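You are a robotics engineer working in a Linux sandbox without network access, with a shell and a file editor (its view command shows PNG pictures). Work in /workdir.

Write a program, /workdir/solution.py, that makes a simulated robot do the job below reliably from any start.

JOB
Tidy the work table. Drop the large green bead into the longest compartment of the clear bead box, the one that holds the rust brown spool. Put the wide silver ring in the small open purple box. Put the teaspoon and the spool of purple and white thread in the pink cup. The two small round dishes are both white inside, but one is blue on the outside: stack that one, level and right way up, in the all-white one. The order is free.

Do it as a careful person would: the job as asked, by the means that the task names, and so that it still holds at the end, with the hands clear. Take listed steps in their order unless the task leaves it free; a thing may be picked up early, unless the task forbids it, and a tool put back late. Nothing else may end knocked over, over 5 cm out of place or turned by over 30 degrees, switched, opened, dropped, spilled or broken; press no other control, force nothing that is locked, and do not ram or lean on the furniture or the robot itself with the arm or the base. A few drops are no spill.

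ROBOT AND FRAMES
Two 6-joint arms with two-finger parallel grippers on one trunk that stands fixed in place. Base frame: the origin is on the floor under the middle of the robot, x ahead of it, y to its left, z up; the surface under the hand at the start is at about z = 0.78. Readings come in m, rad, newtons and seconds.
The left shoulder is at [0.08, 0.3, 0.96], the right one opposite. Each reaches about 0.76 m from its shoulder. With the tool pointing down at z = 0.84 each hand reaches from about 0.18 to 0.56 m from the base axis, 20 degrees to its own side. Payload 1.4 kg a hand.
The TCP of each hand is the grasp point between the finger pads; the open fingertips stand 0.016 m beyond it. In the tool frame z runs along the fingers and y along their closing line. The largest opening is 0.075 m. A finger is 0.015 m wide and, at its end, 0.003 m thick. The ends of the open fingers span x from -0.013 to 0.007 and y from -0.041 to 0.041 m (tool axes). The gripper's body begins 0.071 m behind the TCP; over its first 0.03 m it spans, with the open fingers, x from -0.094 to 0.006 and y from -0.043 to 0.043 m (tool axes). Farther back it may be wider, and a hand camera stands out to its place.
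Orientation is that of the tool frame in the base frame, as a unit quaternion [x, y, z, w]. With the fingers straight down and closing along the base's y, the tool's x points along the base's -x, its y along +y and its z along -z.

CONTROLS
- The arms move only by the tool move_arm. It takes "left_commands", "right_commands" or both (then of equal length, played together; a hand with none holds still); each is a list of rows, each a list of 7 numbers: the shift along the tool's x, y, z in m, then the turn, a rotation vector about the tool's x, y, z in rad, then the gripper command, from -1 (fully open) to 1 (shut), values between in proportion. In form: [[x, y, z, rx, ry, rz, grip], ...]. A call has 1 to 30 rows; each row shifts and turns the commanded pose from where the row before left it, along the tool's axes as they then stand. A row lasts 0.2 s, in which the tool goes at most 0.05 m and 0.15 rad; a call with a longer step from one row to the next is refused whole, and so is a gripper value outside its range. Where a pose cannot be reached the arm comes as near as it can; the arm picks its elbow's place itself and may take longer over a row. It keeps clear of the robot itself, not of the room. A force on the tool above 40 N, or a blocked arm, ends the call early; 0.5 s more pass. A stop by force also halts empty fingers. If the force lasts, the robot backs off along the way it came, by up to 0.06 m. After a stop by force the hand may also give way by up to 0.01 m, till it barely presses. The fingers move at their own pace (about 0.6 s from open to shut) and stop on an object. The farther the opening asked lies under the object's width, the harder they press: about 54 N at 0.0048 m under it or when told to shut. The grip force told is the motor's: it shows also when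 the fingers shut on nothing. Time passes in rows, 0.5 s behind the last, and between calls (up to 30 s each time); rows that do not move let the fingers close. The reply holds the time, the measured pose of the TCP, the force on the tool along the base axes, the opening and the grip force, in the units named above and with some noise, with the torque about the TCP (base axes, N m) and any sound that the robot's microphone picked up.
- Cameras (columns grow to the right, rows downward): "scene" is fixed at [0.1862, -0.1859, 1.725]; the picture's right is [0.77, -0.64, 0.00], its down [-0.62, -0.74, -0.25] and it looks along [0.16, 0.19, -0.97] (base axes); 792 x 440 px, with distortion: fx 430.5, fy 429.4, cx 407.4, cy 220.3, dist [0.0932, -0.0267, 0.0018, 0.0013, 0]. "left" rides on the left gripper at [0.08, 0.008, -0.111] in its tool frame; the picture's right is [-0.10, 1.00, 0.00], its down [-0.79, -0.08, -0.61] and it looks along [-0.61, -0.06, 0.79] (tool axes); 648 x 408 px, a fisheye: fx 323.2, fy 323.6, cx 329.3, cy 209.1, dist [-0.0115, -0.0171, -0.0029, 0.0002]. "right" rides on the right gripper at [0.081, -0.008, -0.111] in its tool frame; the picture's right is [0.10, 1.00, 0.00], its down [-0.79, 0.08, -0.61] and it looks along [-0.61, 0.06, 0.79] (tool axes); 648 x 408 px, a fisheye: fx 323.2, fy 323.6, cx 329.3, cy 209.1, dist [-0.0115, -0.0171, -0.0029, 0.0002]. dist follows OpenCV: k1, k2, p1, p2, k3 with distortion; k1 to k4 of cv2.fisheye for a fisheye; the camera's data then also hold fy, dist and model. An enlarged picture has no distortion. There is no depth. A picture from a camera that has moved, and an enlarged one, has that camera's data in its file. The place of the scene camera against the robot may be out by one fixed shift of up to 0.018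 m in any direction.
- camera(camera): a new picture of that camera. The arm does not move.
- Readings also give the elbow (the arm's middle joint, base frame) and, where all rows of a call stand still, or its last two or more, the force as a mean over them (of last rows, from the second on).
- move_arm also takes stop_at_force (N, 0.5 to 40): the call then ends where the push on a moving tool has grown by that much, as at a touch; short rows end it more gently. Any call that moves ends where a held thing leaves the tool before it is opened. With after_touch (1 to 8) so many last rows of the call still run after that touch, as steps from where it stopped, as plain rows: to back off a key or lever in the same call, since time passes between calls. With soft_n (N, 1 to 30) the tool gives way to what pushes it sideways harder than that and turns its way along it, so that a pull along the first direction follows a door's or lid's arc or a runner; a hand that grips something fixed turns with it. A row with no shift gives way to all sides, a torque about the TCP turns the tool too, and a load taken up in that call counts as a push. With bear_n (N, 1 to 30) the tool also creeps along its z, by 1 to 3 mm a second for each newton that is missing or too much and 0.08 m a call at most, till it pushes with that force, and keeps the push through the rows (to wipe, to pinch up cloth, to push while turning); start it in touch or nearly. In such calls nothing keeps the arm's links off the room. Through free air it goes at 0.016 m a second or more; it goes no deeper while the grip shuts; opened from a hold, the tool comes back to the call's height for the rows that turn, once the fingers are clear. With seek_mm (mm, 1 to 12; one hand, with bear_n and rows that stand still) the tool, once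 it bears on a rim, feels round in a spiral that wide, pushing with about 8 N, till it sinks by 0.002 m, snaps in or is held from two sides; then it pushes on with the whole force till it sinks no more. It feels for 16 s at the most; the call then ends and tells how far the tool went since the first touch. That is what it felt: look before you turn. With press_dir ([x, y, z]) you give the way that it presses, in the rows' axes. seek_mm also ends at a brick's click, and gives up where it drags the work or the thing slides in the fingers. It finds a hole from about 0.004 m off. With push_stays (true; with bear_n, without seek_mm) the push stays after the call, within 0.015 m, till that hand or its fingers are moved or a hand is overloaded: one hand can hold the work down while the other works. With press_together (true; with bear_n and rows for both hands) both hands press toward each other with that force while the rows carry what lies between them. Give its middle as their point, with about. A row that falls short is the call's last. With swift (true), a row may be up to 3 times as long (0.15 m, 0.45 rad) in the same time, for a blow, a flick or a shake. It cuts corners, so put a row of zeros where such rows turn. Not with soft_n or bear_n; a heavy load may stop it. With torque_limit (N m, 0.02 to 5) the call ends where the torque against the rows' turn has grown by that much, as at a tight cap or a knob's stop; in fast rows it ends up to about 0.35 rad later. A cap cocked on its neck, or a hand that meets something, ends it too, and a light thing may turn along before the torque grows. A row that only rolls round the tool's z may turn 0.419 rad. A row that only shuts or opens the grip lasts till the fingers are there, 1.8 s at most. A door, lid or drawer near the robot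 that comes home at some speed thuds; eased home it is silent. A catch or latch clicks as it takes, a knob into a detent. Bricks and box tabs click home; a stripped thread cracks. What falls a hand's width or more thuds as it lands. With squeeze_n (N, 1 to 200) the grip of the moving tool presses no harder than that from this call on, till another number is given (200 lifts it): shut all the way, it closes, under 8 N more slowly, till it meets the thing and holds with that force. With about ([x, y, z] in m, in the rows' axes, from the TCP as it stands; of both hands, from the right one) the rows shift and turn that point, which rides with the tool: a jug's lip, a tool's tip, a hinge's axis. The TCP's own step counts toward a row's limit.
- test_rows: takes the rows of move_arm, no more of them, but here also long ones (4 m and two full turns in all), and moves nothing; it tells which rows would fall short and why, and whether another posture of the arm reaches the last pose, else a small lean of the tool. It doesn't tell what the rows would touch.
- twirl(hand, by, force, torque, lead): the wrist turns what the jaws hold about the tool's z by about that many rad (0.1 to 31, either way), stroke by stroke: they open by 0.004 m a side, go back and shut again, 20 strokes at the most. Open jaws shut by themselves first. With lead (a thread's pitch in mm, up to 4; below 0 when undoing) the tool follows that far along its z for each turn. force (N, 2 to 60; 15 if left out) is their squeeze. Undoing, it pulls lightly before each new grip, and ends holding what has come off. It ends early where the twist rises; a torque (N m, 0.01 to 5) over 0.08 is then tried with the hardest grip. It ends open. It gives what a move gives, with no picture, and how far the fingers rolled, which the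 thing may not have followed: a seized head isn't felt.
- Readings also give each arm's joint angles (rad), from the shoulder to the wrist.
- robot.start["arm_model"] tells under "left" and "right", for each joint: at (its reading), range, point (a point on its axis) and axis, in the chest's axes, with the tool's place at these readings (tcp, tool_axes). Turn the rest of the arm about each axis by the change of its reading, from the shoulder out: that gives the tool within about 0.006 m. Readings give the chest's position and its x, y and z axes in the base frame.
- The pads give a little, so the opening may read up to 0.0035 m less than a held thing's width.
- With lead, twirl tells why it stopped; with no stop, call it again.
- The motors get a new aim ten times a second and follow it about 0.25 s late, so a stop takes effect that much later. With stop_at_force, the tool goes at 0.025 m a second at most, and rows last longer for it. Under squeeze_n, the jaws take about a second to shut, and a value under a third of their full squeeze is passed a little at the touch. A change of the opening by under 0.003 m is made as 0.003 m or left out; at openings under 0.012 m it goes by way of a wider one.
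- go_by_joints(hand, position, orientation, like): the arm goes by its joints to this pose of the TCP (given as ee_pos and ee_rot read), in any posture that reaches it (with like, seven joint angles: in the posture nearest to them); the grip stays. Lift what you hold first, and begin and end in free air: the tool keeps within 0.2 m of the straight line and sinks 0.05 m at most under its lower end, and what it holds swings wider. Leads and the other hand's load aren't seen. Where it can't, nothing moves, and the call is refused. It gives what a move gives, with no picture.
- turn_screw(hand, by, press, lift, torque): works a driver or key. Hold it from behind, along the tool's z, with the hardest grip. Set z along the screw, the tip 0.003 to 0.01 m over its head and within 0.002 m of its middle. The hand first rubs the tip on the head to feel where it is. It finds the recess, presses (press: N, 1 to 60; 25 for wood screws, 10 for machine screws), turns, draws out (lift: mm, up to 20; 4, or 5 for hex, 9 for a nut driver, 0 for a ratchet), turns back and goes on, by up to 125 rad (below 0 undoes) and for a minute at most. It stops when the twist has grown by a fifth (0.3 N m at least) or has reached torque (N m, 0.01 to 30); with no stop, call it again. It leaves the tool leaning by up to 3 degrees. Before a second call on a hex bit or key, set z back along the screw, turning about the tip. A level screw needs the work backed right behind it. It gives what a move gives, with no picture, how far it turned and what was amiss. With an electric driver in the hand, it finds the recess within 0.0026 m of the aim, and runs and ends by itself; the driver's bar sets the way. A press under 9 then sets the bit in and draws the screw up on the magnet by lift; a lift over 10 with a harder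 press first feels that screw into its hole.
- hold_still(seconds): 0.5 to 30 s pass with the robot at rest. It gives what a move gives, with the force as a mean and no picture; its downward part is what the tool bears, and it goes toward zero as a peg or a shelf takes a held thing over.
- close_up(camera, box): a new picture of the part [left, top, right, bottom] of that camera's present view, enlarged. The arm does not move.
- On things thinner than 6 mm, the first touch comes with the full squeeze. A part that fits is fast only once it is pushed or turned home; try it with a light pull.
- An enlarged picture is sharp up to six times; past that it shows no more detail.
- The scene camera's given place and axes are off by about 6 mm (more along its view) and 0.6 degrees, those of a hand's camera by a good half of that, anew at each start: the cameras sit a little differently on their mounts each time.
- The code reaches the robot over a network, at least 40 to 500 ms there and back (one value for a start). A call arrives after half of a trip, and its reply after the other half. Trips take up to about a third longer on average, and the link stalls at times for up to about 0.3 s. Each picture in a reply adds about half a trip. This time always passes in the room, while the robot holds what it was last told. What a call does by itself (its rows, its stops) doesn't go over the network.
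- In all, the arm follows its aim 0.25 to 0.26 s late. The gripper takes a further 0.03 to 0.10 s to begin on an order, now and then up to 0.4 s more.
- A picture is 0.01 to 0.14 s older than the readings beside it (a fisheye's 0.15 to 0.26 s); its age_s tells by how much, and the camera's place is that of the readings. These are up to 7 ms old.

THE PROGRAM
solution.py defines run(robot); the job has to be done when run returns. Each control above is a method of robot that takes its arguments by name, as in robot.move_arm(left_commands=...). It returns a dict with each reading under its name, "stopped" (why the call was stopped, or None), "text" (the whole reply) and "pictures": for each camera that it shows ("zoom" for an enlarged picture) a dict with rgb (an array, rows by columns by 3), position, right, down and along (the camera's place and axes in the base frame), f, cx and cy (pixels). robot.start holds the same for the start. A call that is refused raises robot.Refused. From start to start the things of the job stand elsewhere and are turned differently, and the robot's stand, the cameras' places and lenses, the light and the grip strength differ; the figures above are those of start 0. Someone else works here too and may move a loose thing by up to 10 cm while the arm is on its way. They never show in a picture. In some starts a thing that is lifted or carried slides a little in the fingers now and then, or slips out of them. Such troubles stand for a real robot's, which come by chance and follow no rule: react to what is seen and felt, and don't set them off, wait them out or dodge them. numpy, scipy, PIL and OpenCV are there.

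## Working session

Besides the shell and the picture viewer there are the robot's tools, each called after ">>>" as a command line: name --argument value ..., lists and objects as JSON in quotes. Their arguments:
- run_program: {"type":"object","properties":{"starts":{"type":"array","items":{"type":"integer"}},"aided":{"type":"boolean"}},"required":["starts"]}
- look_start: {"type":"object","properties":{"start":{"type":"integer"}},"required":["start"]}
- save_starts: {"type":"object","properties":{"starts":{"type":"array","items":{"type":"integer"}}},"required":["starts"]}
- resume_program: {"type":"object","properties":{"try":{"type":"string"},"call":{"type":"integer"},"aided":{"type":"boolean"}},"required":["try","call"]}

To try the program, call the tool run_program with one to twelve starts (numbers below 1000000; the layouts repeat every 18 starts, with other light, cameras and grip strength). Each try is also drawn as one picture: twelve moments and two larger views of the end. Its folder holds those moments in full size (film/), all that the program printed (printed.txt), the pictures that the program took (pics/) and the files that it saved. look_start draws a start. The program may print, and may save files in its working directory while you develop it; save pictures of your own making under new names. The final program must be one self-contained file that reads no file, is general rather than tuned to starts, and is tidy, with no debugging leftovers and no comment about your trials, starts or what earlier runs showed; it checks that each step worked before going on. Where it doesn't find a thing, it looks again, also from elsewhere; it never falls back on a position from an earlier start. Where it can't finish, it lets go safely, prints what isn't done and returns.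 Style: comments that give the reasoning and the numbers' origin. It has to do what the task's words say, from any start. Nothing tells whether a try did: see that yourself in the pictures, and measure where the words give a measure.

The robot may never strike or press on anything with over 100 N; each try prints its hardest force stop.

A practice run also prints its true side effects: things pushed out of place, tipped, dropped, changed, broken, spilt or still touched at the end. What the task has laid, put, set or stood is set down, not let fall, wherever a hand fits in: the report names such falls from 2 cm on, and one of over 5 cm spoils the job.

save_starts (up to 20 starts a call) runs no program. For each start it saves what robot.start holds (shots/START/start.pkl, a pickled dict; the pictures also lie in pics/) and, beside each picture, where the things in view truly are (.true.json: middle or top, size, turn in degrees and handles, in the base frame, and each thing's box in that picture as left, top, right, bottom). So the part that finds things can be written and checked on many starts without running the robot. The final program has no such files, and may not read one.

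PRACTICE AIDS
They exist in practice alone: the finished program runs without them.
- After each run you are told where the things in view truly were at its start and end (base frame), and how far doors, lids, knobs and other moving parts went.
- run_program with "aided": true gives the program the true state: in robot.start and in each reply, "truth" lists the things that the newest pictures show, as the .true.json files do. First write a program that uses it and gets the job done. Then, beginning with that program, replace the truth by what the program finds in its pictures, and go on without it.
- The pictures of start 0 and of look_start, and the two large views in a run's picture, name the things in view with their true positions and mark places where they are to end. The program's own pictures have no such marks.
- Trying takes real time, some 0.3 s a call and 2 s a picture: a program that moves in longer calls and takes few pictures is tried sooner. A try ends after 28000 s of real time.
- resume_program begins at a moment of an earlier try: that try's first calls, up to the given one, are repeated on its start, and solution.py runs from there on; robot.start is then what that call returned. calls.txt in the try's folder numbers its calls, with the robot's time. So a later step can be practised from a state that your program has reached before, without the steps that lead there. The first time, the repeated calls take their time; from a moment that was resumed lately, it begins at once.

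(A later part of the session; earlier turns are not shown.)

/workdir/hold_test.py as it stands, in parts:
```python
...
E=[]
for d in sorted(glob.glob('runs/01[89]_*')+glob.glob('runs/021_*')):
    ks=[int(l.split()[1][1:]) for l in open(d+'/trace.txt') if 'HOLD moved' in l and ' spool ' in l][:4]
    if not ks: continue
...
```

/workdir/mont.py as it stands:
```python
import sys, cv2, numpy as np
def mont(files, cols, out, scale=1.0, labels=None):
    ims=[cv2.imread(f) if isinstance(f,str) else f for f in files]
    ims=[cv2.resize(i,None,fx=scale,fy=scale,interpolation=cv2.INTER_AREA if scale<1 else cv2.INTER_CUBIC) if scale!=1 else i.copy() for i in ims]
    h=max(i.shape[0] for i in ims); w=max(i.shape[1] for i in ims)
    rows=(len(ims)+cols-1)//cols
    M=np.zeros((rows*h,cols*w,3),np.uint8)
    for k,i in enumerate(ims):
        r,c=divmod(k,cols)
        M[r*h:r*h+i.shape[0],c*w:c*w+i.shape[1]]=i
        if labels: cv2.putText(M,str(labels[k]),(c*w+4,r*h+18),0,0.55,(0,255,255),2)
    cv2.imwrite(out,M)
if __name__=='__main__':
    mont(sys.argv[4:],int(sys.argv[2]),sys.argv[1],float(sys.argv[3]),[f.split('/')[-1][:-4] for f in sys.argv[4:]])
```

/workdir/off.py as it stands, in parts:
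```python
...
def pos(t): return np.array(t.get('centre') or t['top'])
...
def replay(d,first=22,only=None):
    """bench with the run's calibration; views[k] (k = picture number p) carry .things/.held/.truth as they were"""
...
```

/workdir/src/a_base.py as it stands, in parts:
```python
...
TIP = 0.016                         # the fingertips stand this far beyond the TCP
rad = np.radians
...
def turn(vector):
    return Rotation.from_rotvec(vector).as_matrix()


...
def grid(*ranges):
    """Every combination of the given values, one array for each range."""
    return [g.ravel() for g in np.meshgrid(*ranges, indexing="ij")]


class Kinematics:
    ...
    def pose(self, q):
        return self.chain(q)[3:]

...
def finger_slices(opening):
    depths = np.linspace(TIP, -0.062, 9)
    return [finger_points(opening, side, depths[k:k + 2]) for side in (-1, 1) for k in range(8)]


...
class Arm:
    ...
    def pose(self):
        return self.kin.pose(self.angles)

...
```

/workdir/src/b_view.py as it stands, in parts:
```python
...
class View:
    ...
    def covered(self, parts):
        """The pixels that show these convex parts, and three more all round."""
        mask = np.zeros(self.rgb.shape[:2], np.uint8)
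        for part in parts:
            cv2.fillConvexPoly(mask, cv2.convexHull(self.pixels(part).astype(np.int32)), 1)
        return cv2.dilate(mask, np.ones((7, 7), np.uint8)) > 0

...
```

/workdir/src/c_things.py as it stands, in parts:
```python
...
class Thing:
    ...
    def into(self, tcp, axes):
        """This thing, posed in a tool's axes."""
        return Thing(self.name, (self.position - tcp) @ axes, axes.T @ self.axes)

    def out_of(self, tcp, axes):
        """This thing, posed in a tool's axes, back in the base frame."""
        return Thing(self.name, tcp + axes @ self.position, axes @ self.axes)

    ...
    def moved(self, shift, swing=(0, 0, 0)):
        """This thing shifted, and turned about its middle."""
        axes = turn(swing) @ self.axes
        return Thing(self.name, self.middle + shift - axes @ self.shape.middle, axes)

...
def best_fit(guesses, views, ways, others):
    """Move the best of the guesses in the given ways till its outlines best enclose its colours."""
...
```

```bash
cd /workdir && cat > hold4.py <<'EOF'
exec(open('off.py').read())
class AA:
    def __init__(s,pose,h): s.pose=pose; s.h=h
    def carried(s): return s.h.out_of(*s.pose)
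def slid2(arm, views, shifts, swings, others, step):
    thing, (tcp, axes) = arm.carried(), arm.pose
    along, normal, lever = thing.axes[:, 0], axes[:, 1], thing.middle - tcp - TIP / 2 * axes[:, 2]
    guesses = [thing.moved(turn(swing * normal) @ (lever + shift * along) - lever, swing * normal) for shift, swing in zip(*grid(shifts, swings))]
    ways = np.array([[*0.003 * along, 0, 0, 0], [*step * np.cross(normal, along), 0, 0, 0], [*0.05 * np.cross(normal, lever), *0.05 * normal]])
    if step>0.0029: ways[2,:3]=0
    return best_fit(guesses, views, ways, others)
E=[]
for d in sorted(glob.glob('runs/01[89]_*')+glob.glob('runs/021_*')):
    ks=[int(l.split()[1][1:]) for l in open(d+'/trace.txt') if 'HOLD moved' in l and ' spool ' in l][:2]
    if not ks: continue
    B,V=replay(d,0,[j for k in ks for j in range(k-3,k+1)]); out=''; prev={}
    for k in ks:
        w=V[k]; arm,pose,h=w.held_own['spool']
        if not prev: h0=h
        own=[V[j] for j in range(k-3,k+1) if V[j].arm is arm][-1]
        w.clear&=~w.covered([pose[0]+p@pose[1].T for p in finger_slices(0.038)])
        T=pos(w.truth['spool']); off=w.things['cup'].middle-pos(w.truth['cup']); row=[]
        for step in (0.003,0.0012,0.0004):
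            r=slid2(AA(pose,prev.get(step,h0)),[own,w],[-0.012,0,0.012],rad(np.arange(-40,41,5)),[t for n,t in w.things.items() if n!='cup'],step); prev[step]=r.into(*pose)
            e=[1000*np.linalg.norm((r.middle-T-off)[:2]),1000*(r.middle-T)[2],np.degrees(np.arccos(r.axes[2,2]))-w.truth['spool']['tilt']]; row+=e
            out+=' (%3.1f %4.1f %2.0f)'%tuple(e)
        out+=' |'; E.append(row)
    print(d[5:].ljust(12),out,flush=True)
print(np.sqrt((np.array(E)**2).mean(0)).round(1))
EOF
python3 hold4.py
```

```text
018_start11   (2.4 -6.3 -0) (2.8 -5.0  2) (2.0 -1.2  4) | (5.5  3.4 -5) (4.3 -6.0  4) (4.0 -2.2  6) |
018_start13   (2.4  5.0 -0) (2.4  4.9 -0) (2.1  4.7 -0) | (1.2  5.1 -0) (1.2  5.2 -0) (1.1  4.4 -1) |
018_start2    (3.6  0.2 -1) (3.6  0.2 -1) (3.6  0.2 -1) | (2.5  0.2 -1) (2.4 -0.2  1) (2.5 -0.0 -0) |
018_start5    (1.5  0.8 -4) (1.5 -2.1 -2) (1.4  0.8 -3) | (1.6 -0.2 -2) (1.7 -0.3 -1) (2.0 -0.4 -1) |
018_start7    (0.7 -3.0  1) (0.7 -3.1  1) (0.7 -3.0  0) | (2.0 -4.5  1) (2.0 -2.7  0) (2.0 -2.8  0) |
018_start8    (1.3 -0.7  5) (1.4 -0.7  4) (1.5 -0.6  4) | (0.5 -0.1  5) (0.6 -0.1  4) (0.7 -0.1  4) |
019_start0    (2.6 -1.6 -0) (2.1 -4.5 -1) (2.0 -1.2 -2) | (3.0 -2.5  0) (3.0 -2.5  0) (3.1 -2.5 -2) |
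019_start1    (3.1  3.8 -0) (3.1  3.9 -0) (3.1  3.9 -0) | (6.6  2.2  0) (6.6  2.2  0) (6.6  2.2  0) |
019_start13   (1.8  4.6 -0) (1.7  4.5 -0) (1.8  4.3 -1) | (1.3  4.1 -0) (1.3  4.0 -0) (1.3  4.0 -0) |
019_start3    (0.8 -0.1 -1) (0.8 -0.1 -1) (0.7 -0.1 -1) | (0.5 -0.5 -2) (0.5 -0.5 -2) (0.5 -0.5 -2) |
019_start4    (2.1 -0.2  0) (2.2 -0.2  0) (2.2 -0.3  1) | (2.2 -1.8  1) (2.3  0.7 -0) (2.2 -0.5  1) |
019_start8    (1.0 -0.9  5) (1.0 -0.9  5) (1.3 -0.7  3) | (1.4  0.0  3) (1.4  0.0  4) (1.4  0.0  3) |
021_start10   (1.0 -1.8 -0) (1.0 -1.8  0) (1.1 -2.0  1) | (2.5 -0.8  0) (2.5 -0.8  0) (2.6  0.5  1) |
021_start12   (4.4 -0.9  1) (4.3 -1.6  1) (4.4 -1.1 -1) | (1.7 -1.8  2) (2.0 -0.5  1) (1.7 -1.6  1) |
021_start14   (1.6  1.5 -5) (1.6  1.5 -5) (1.6  1.5 -5) | (4.0 -0.3 -5) (5.1  0.5 -8) (3.3  0.9 -8) |
021_start15   (2.3 -2.0  1) (2.3 -2.2  1) (2.3 -2.1  1) | (3.5 -2.1  2) (3.4 -2.6  2) (3.4 -4.8  1) |
021_start6    (1.3  1.2 -1) (1.1  4.5 -2) (0.9  4.6 -3) | (2.0  1.6  2) (2.0  1.6  2) (0.7  2.3 -1) |
021_start9    (1.6  1.3  0) (0.3  1.1  7) (1.2 -0.1  5) | (0.4  0.7 -2) (2.3  1.3  1) (2.3  1.3  1) |
[2.6 2.5 2.4 2.6 2.7 2.7 2.4 2.3 2.7]
```

>>> run_program --starts '[16,17,9,10,15,5]' --aided true

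```text
start 16: the program ran to its end; ended at 524 s after 311 calls; force stops 0; side effects: none; picture: runs/022_start16/film.png
truly, at the start (base frame, m): large green ceramic bead middle [0.383, -0.016, 0.787], turned -50.0 degrees; long cell of the bead box top [0.61, 0.05, 0.786], turned -90.0 degrees; wide silver ring middle [0.324, 0.167, 0.783], turned -6.0 degrees; flat bracelet box middle [0.244, 0.176, 0.793], turned -98.0 degrees; bead spoon middle [0.228, 0.013, 0.787], turned 84.0 degrees; weighing cup middle [0.371, -0.103, 0.818], turned 13.0 degrees; spool of purple and white waxed thread middle [0.259, -0.117, 0.799], turned 135.0 degrees; dish for finished pieces middle [0.608, -0.235, 0.814], turned -90.0 degrees; trinket dish middle [0.26, -0.262, 0.792], turned 37.0 degrees; bead scale tare button middle [0.504, -0.29, 0.803], slid to -0.0 (shut 0.0, open 0.002); bead scale middle [0.59, -0.235, 0.793], turned -90.0 degrees; start key of the UV lamp middle [0.565, 0.475, 0.869], slid to -0.0 (shut 0.0, open 0.002); silver flower link middle [0.559, 0.149, 0.789], turned -114.0 degrees; silver flower link middle [0.572, 0.156, 0.788], turned -42.0 degrees; silver flower link middle [0.569, 0.145, 0.788], turned -70.0 degrees; silver flower link middle [0.558, 0.135, 0.787], turned -48.0 degrees
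truly, at the end (base frame, m): large green ceramic bead middle [0.6, 0.014, 0.795], turned 115.0 degrees; long cell of the bead box top [0.61, 0.05, 0.786], turned -90.0 degrees; wide silver ring middle [0.244, 0.175, 0.786], turned 9.0 degrees; flat bracelet box middle [0.244, 0.176, 0.793], turned -98.0 degrees; bead spoon middle [0.407, -0.145, 0.847], turned -129.0 degrees; weighing cup middle [0.408, -0.178, 0.818], turned 10.0 degrees; spool of purple and white waxed thread middle [0.412, -0.179, 0.829], turned -93.0 degrees; dish for finished pieces middle [0.26, -0.264, 0.803], turned 49.0 degrees; trinket dish middle [0.26, -0.262, 0.792], turned 37.0 degrees; brass bangle middle [0.33, 0.65, 0.784], turned -90.0 degrees; lid middle [0.515, -0.59, 0.874], turned -90.0 degrees; jar of wooden beads middle [0.515, -0.59, 0.829], turned -90.0 degrees; start key of the ultrasonic cleaner middle [0.533, -0.44, 0.831], slid to -0.0 (shut 0.0, open 0.002); lid middle [0.515, -0.685, 0.874], turned -90.0 degrees; start key of the UV lamp middle [0.565, 0.475, 0.869], slid to -0.0 (shut 0.0, open 0.002); mould of pink resin gel middle [0.505, 0.65, 0.788], turned -90.0 degrees
truly, parts that move: bead scale tare button slides from 0 (shut) to 2 (open) mm: -0 at the start, -0 to -0 on the way, -0 at the end; start key of the UV lamp slides from 0 (shut) to 2 (open) mm: -0 at the start, -0 to -0 on the way, -0 at the end; lid of the ultrasonic cleaner turns from 0 (shut) to 102 (open) degrees: -0 at the start, -0 to -0 on the way, -0 at the end; start key of the ultrasonic cleaner slides from 0 (shut) to 2 (open) mm: -0 at the start, -0 to -0 on the way, -0 at the end; tray of the UV lamp slides from 0 (shut) to 92 (open) mm: 0 at the start, 0 to 0 on the way, 0 at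 the end
Setback with the blue dish: the right arm was stopped: stopped in row 4 (right hand): the held thing left the tool; the commanded pose is now the measured one.
Setback with the blue dish: the right arm was stopped: stopped in row 7 (right hand): the held thing left the tool; the commanded pose is now the measured one.
The bead is in the bead box.
The ring is in the purple box.
The blue dish is in the white dish.
The spool is in the cup.
The spoon is in the cup.
calls 311 cpu 105

start 17: the program ran to its end; ended at 509 s after 281 calls; force stops 0; side effects: none; picture: runs/022_start17/film.png
truly, at the start (base frame, m): large green ceramic bead middle [0.557, 0.214, 0.787], turned 175.0 degrees; long cell of the bead box top [0.76, 0.1, 0.786], turned -90.0 degrees; wide silver ring middle [0.508, 0.235, 0.783], turned 111.0 degrees; flat bracelet box middle [0.405, 0.16, 0.793], turned 103.0 degrees; bead spoon middle [0.419, 0.067, 0.787], turned 180.0 degrees; weighing cup middle [0.461, -0.023, 0.818], turned -165.0 degrees; spool of purple and white waxed thread middle [0.459, -0.134, 0.799], turned 87.0 degrees; dish for finished pieces middle [0.758, -0.185, 0.814], turned -90.0 degrees; trinket dish middle [0.474, -0.33, 0.792], turned 62.0 degrees; bead scale tare button middle [0.654, -0.24, 0.803], slid to -0.0 (shut 0.0, open 0.002); start key of the ultrasonic cleaner middle [0.683, -0.39, 0.831], slid to -0.0 (shut 0.0, open 0.002); silver flower link middle [0.709, 0.199, 0.789], turned -114.0 degrees; silver flower link middle [0.711, 0.207, 0.787], turned -10.0 degrees; silver flower link middle [0.708, 0.185, 0.787], turned -48.0 degrees; silver flower link middle [0.722, 0.206, 0.788], turned -42.0 degrees; silver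 flower link middle [0.719, 0.195, 0.788], turned -70.0 degrees
truly, at the end (base frame, m): large green ceramic bead middle [0.762, 0.065, 0.793], turned 118.0 degrees; long cell of the bead box top [0.76, 0.1, 0.786], turned -90.0 degrees; wide silver ring middle [0.404, 0.162, 0.786], turned 141.0 degrees; flat bracelet box middle [0.405, 0.16, 0.793], turned 103.0 degrees; bead spoon middle [0.49, -0.044, 0.851], turned 136.0 degrees; weighing cup middle [0.461, -0.023, 0.818], turned -165.0 degrees; spool of purple and white waxed thread middle [0.455, -0.022, 0.829], turned 108.0 degrees; dish for finished pieces middle [0.478, -0.331, 0.803], turned -110.0 degrees; trinket dish middle [0.473, -0.33, 0.792], turned 62.0 degrees; brass bangle middle [0.48, 0.7, 0.784], turned -90.0 degrees; lid middle [0.665, -0.54, 0.874], turned -90.0 degrees; lid middle [0.665, -0.635, 0.874], turned -90.0 degrees; jar of wooden beads middle [0.665, -0.54, 0.829], turned -90.0 degrees
truly, parts that move: bead scale tare button slides from 0 (shut) to 2 (open) mm: -0 at the start, -0 to -0 on the way, -0 at the end; start key of the ultrasonic cleaner slides from 0 (shut) to 2 (open) mm: -0 at the start, -0 to -0 on the way, -0 at the end; lid of the ultrasonic cleaner turns from 0 (shut) to 102 (open) degrees: -0 at the start, -0 to -0 on the way, -0 at the end; start key of the UV lamp slides from 0 (shut) to 2 (open) mm: -0 at the start, -0 to -0 on the way, -0 at the end
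Setback with the bead: the bead is not where it was.
The bead is in the bead box.
The ring is in the purple box.
The blue dish is in the white dish.
The spool is in the cup.
The spoon is in the cup.
calls 281 cpu 91

start 9: the program ran to its end; ended at 477 s after 273 calls; force stops 0; side effects: none; picture: runs/022_start9/film.png
truly, at the start (base frame, m): large green ceramic bead middle [0.529, 0.307, 0.787], turned -86.0 degrees; long cell of the bead box top [0.71, 0.15, 0.786], turned -90.0 degrees; wide silver ring middle [0.485, 0.303, 0.783], turned 1.0 degrees; flat bracelet box middle [0.42, 0.218, 0.793], turned 0.0 degrees; bead spoon middle [0.361, 0.089, 0.787], turned 31.0 degrees; weighing cup middle [0.488, -0.044, 0.818], turned -72.0 degrees; spool of purple and white waxed thread middle [0.372, -0.094, 0.799], turned 100.0 degrees; dish for finished pieces middle [0.708, -0.135, 0.814], turned -90.0 degrees; trinket dish middle [0.425, -0.241, 0.792], turned -44.0 degrees; start key of the ultrasonic cleaner middle [0.633, -0.34, 0.831], slid to -0.0 (shut 0.0, open 0.002); bead scale tare button middle [0.604, -0.19, 0.803], slid to -0.0 (shut 0.0, open 0.002); brass bangle middle [0.43, 0.75, 0.784], turned -90.0 degrees; lid middle [0.615, -0.49, 0.874], turned -90.0 degrees; jar of wooden beads middle [0.615, -0.49, 0.829], turned -90.0 degrees; ultrasonic cleaner middle [0.716, -0.34, 0.833], turned -90.0 degrees; lid of the ultrasonic cleaner middle [0.729, -0.34, 0.89], turned to -0.0 degrees (shut 0.0, open 102.0)
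truly, at the end (base frame, m): large green ceramic bead middle [0.716, 0.09, 0.793], turned 21.0 degrees; long cell of the bead box top [0.71, 0.15, 0.786], turned -90.0 degrees; wide silver ring middle [0.42, 0.216, 0.786], turned -179.0 degrees; flat bracelet box middle [0.42, 0.218, 0.793], turned 0.0 degrees; bead spoon middle [0.52, -0.059, 0.851], turned 149.0 degrees; weighing cup middle [0.488, -0.044, 0.818], turned -73.0 degrees; spool of purple and white waxed thread middle [0.484, -0.044, 0.83], turned 143.0 degrees; dish for finished pieces middle [0.424, -0.24, 0.803], turned -74.0 degrees; trinket dish middle [0.425, -0.241, 0.792], turned -44.0 degrees; lid middle [0.615, -0.49, 0.874], turned -90.0 degrees; lid middle [0.615, -0.585, 0.874], turned -90.0 degrees; jar of wooden beads middle [0.615, -0.49, 0.829], turned -90.0 degrees; jar of turquoise glass beads middle [0.615, -0.585, 0.829], turned -90.0 degrees
truly, parts that move: start key of the ultrasonic cleaner slides from 0 (shut) to 2 (open) mm: -0 at the start, -0 to -0 on the way, -0 at the end; bead scale tare button slides from 0 (shut) to 2 (open) mm: -0 at the start, -0 to -0 on the way, -0 at the end; lid of the ultrasonic cleaner turns from 0 (shut) to 102 (open) degrees: -0 at the start, -0 to -0 on the way, -0 at the end; start key of the UV lamp slides from 0 (shut) to 2 (open) mm: -0 at the start, -0 to -0 on the way, -0 at the end
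The bead is in the bead box.
The ring is in the purple box.
The blue dish is in the white dish.
The spool is in the cup.
The spoon is in the cup.
calls 273 cpu 96

start 10: the program ran to its end; ended at 944 s after 498 calls; force stops 0; side effects: none; picture: runs/022_start10/film.png
truly, at the start (base frame, m): large green ceramic bead middle [0.442, 0.18, 0.787], turned -60.0 degrees; long cell of the bead box top [0.71, 0.05, 0.786], turned -90.0 degrees; wide silver ring middle [0.403, 0.137, 0.783], turned 86.0 degrees; flat bracelet box middle [0.501, 0.07, 0.793], turned 99.0 degrees; bead spoon middle [0.342, -0.063, 0.787], turned 59.0 degrees; weighing cup middle [0.507, -0.152, 0.818], turned -177.0 degrees; spool of purple and white waxed thread middle [0.35, -0.205, 0.799], turned 20.0 degrees; dish for finished pieces middle [0.708, -0.235, 0.814], turned -90.0 degrees; trinket dish middle [0.471, -0.345, 0.792], turned 98.0 degrees; bead scale tare button middle [0.604, -0.29, 0.803], slid to -0.0 (shut 0.0, open 0.002); start key of the ultrasonic cleaner middle [0.633, -0.44, 0.831], slid to -0.0 (shut 0.0, open 0.002); bead scale middle [0.69, -0.235, 0.793], turned -90.0 degrees; silver flower link middle [0.661, 0.157, 0.787], turned -10.0 degrees; silver flower link middle [0.659, 0.149, 0.789], turned -114.0 degrees; silver flower link middle [0.658, 0.135, 0.787], turned -48.0 degrees; silver flower link middle [0.672, 0.156, 0.788], turned -42.0 degrees
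truly, at the end (base frame, m): large green ceramic bead middle [0.72, -0.016, 0.793], turned -48.0 degrees; long cell of the bead box top [0.71, 0.05, 0.786], turned -90.0 degrees; wide silver ring middle [0.503, 0.07, 0.786], turned -173.0 degrees; flat bracelet box middle [0.501, 0.07, 0.793], turned 99.0 degrees; bead spoon middle [0.495, -0.179, 0.854], turned 70.0 degrees; weighing cup middle [0.505, -0.154, 0.818], turned -178.0 degrees; spool of purple and white waxed thread middle [0.503, -0.149, 0.829], turned -101.0 degrees; dish for finished pieces middle [0.572, -0.359, 0.798], turned -56.0 degrees; trinket dish middle [0.47, -0.344, 0.792], turned 98.0 degrees; brass bangle middle [0.43, 0.65, 0.784], turned -90.0 degrees; lid middle [0.615, -0.59, 0.874], turned -90.0 degrees; jar of wooden beads middle [0.615, -0.59, 0.829], turned -90.0 degrees; lid middle [0.615, -0.685, 0.874], turned -90.0 degrees; start key of the ultrasonic cleaner middle [0.633, -0.44, 0.831], slid to -0.0 (shut 0.0, open 0.002); mould of pink resin gel middle [0.605, 0.65, 0.788], turned -90.0 degrees; jar of turquoise glass beads middle [0.615, -0.685, 0.829], turned -90.0 degrees
truly, parts that move: bead scale tare button slides from 0 (shut) to 2 (open) mm: -0 at the start, -0 to -0 on the way, -0 at the end; start key of the ultrasonic cleaner slides from 0 (shut) to 2 (open) mm: -0 at the start, -0 to -0 on the way, -0 at the end; start key of the UV lamp slides from 0 (shut) to 2 (open) mm: -0 at the start, -0 to -0 on the way, -0 at the end; lid of the ultrasonic cleaner turns from 0 (shut) to 102 (open) degrees: -0 at the start, -0 to -0 on the way, -0 at the end; tray of the UV lamp slides from 0 (shut) to 92 (open) mm: 0 at the start, 0 to 0 on the way, 0 at the end
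Setback with the blue dish: the right arm was stopped: stopped in row 7 (right hand): the held thing left the tool; the commanded pose is now the measured one.
Setback with the blue dish: something is in the way to the blue dish.
Setback with the blue dish: the right arm was stopped: stopped in row 10 (right hand): the held thing left the tool; the commanded pose is now the measured one.
Setback with the blue dish: the blue dish is not where it was.
Setback with the blue dish: the blue dish is not where it was.
Setback with the spool: the left arm was stopped: stopped in row 8 (left hand): the held thing left the tool; the commanded pose is now the measured one.
Setback with the spool: something is in the way to the spool.
Setback with the blue dish: the blue dish is not where it was.
Setback with the blue dish: the blue dish is not where it was.
Setback with the blue dish: the blue dish is not where it was.
Setback with the blue dish: the blue dish is not where it was.
Setback with the blue dish: the blue dish is not where it was.
The bead is in the bead box.
The ring is in the purple box.
Not done: the blue dish in the white dish; the blue dish is not where it was.
The spool is in the cup.
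The spoon is in the cup.
calls 498 cpu 136

start 15: the program ran to its end; ended at 421 s after 257 calls; force stops 0; side effects: none; picture: runs/022_start15/film.png
truly, at the start (base frame, m): large green ceramic bead middle [0.514, 0.074, 0.787], turned -24.0 degrees; long cell of the bead box top [0.71, 0.1, 0.786], turned -90.0 degrees; wide silver ring middle [0.378, 0.309, 0.783], turned 52.0 degrees; flat bracelet box middle [0.395, 0.224, 0.793], turned 94.0 degrees; bead spoon middle [0.47, 0.104, 0.787], turned -90.0 degrees; weighing cup middle [0.386, 0.006, 0.818], turned 154.0 degrees; spool of purple and white waxed thread middle [0.423, -0.129, 0.799], turned 178.0 degrees; dish for finished pieces middle [0.708, -0.185, 0.814], turned -90.0 degrees; trinket dish middle [0.374, -0.335, 0.792], turned 14.0 degrees; bead scale tare button middle [0.604, -0.24, 0.803], slid to -0.0 (shut 0.0, open 0.002); start key of the ultrasonic cleaner middle [0.633, -0.39, 0.831], slid to -0.0 (shut 0.0, open 0.002); silver flower link middle [0.661, 0.207, 0.787], turned -10.0 degrees; silver flower link middle [0.659, 0.199, 0.789], turned -114.0 degrees; silver flower link middle [0.658, 0.185, 0.787], turned -48.0 degrees; silver flower link middle [0.672, 0.206, 0.788], turned -42.0 degrees; silver flower link middle [0.669, 0.195, 0.788], turned -70.0 degrees
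truly, at the end (base frame, m): large green ceramic bead middle [0.7, 0.039, 0.795], turned -4.0 degrees; long cell of the bead box top [0.71, 0.1, 0.786], turned -90.0 degrees; wide silver ring middle [0.395, 0.222, 0.786], turned -127.0 degrees; flat bracelet box middle [0.395, 0.224, 0.793], turned 94.0 degrees; bead spoon middle [0.399, -0.026, 0.851], turned 113.0 degrees; weighing cup middle [0.386, 0.006, 0.818], turned 154.0 degrees; spool of purple and white waxed thread middle [0.384, 0.009, 0.829], turned 100.0 degrees; dish for finished pieces middle [0.373, -0.337, 0.803], turned 172.0 degrees; trinket dish middle [0.374, -0.335, 0.792], turned 14.0 degrees; brass bangle middle [0.43, 0.7, 0.784], turned -90.0 degrees; lid middle [0.615, -0.54, 0.874], turned -90.0 degrees; lid middle [0.615, -0.635, 0.874], turned -90.0 degrees; jar of wooden beads middle [0.615, -0.54, 0.829], turned -90.0 degrees; jar of turquoise glass beads middle [0.615, -0.635, 0.829], turned -90.0 degrees; start key of the UV lamp middle [0.665, 0.525, 0.869], slid to -0.0 (shut 0.0, open 0.002); mould of pink resin gel middle [0.605, 0.7, 0.788], turned -90.0 degrees
truly, parts that move: bead scale tare button slides from 0 (shut) to 2 (open) mm: -0 at the start, -0 to -0 on the way, -0 at the end; start key of the ultrasonic cleaner slides from 0 (shut) to 2 (open) mm: -0 at the start, -0 to -0 on the way, -0 at the end; lid of the ultrasonic cleaner turns from 0 (shut) to 102 (open) degrees: -0 at the start, -0 to -0 on the way, -0 at the end; start key of the UV lamp slides from 0 (shut) to 2 (open) mm: -0 at the start, -0 to -0 on the way, -0 at the end
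The bead is in the bead box.
The ring is in the purple box.
The blue dish is in the white dish.
The spool is in the cup.
The spoon is in the cup.
calls 257 cpu 88

start 5: the program ran to its end; ended at 440 s after 279 calls; force stops 0; side effects: none; picture: runs/022_start5/film.png
truly, at the start (base frame, m): large green ceramic bead middle [0.539, 0.157, 0.787], turned 3.0 degrees; long cell of the bead box top [0.71, 0.15, 0.786], turned -90.0 degrees; wide silver ring middle [0.537, 0.288, 0.783], turned 168.0 degrees; flat bracelet box middle [0.38, 0.332, 0.793], turned 102.0 degrees; bead spoon middle [0.393, 0.09, 0.787], turned -43.0 degrees; weighing cup middle [0.496, -0.07, 0.818], turned 136.0 degrees; spool of purple and white waxed thread middle [0.351, -0.159, 0.799], turned 84.0 degrees; dish for finished pieces middle [0.708, -0.135, 0.814], turned -90.0 degrees; trinket dish middle [0.526, -0.332, 0.792], turned -110.0 degrees; start key of the ultrasonic cleaner middle [0.633, -0.34, 0.831], slid to -0.0 (shut 0.0, open 0.002); bead scale tare button middle [0.604, -0.19, 0.803], slid to -0.0 (shut 0.0, open 0.002); silver flower link middle [0.659, 0.249, 0.789], turned -114.0 degrees; silver flower link middle [0.658, 0.235, 0.787], turned -48.0 degrees; lid middle [0.615, -0.49, 0.874], turned -90.0 degrees; silver flower link middle [0.669, 0.245, 0.788], turned -70.0 degrees; silver flower link middle [0.672, 0.256, 0.788], turned -42.0 degrees
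truly, at the end (base frame, m): large green ceramic bead middle [0.709, 0.082, 0.793], turned 99.0 degrees; long cell of the bead box top [0.71, 0.15, 0.786], turned -90.0 degrees; wide silver ring middle [0.38, 0.33, 0.786], turned 169.0 degrees; flat bracelet box middle [0.38, 0.332, 0.793], turned 102.0 degrees; bead spoon middle [0.465, -0.082, 0.853], turned 19.0 degrees; weighing cup middle [0.494, -0.071, 0.818], turned 135.0 degrees; spool of purple and white waxed thread middle [0.497, -0.069, 0.829], turned 15.0 degrees; dish for finished pieces middle [0.53, -0.334, 0.803], turned -99.0 degrees; trinket dish middle [0.526, -0.332, 0.792], turned -110.0 degrees; brass bangle middle [0.43, 0.75, 0.784], turned -90.0 degrees; lid middle [0.615, -0.49, 0.874], turned -90.0 degrees; lid middle [0.615, -0.585, 0.874], turned -90.0 degrees; jar of wooden beads middle [0.615, -0.49, 0.829], turned -90.0 degrees; jar of turquoise glass beads middle [0.615, -0.585, 0.829], turned -90.0 degrees; start key of the UV lamp middle [0.665, 0.575, 0.869], slid to -0.0 (shut 0.0, open 0.002); start key of the ultrasonic cleaner middle [0.633, -0.34, 0.831], slid to -0.0 (shut 0.0, open 0.002)
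truly, parts that move: start key of the ultrasonic cleaner slides from 0 (shut) to 2 (open) mm: -0 at the start, -0 to -0 on the way, -0 at the end; bead scale tare button slides from 0 (shut) to 2 (open) mm: -0 at the start, -0 to -0 on the way, -0 at the end; lid of the ultrasonic cleaner turns from 0 (shut) to 102 (open) degrees: -0 at the start, -0 to -0 on the way, -0 at the end; start key of the UV lamp slides from 0 (shut) to 2 (open) mm: -0 at the start, -0 to -0 on the way, -0 at the end
The bead is in the bead box.
The ring is in the purple box.
The blue dish is in the white dish.
The spool is in the cup.
The spoon is in the cup.
calls 279 cpu 97
```

```bash
cd /workdir && ls && wc -l src/*.py && ls runs | tail -20 && cat build.sh tv.sh
```

```text
__pycache__
bb_test.py
build.sh
calfit.py
common.py
dev
e1.py
e2.py
ed.py
fric.py
fric2.py
hold2.py
hold3.py
hold4.py
hold_test.py
jl.py
lg.py
mont.py
off.py
pics
plan_test.py
pnp.py
reach_test.py
reg.py
runs
self1.py
self2.py
shots
show.py
slides.py
solution.py
src
src_bak_018
src_v1
src_v2
start0
t1.py
t10.py
t11.py
t12.py
t13.py
t14.py
t15.py
t16.py
t17.py
t18.py
t19.py
t2.py
t20.py
t21.py
t22.py
t23.py
t24.py
t25.py
t26.py
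t27.py
t28.py
t3.py
t4.py
t5.py
t6.py
t7.py
t8.py
t9.py
t_box.py
t_dish.py
tv.sh
v
   348 src/a_base.py
   339 src/b_view.py
   339 src/c_things.py
   366 src/d_bench.py
   421 src/e_jobs.py
   231 src/f_work.py
    84 src/k0.py
  2128 total
018_start8
019_start0
019_start1
019_start13
019_start3
019_start4
019_start8
020_start1
021_start10
021_start12
021_start14
021_start15
021_start6
021_start9
022_start10
022_start15
022_start16
022_start17
022_start5
022_start9
#!/bin/bash
# usage: build.sh [dev tail]   -> solution.py
cd /workdir
cat src/a_base.py src/b_view.py $(ls src/[c-j]_*.py 2>/dev/null) > solution.py
if [ -n "$1" ]; then cat dev/log.py "$@" >> solution.py; fi
python3 -m py_compile solution.py && wc -l solution.py
#!/bin/bash
f=runs/$1/trace.txt
[ -f $f ] || f=$(ls runs/$1*/trace.txt | head -1)
sed -n "/${2:-GRASP}/,/${3:-zzzz}/p" $f | grep -v -E "  adv|  look|  opening . \\(0.0[0-7][0-9]|${X:-zzzz}" | cut -c1-${W:-170}
```

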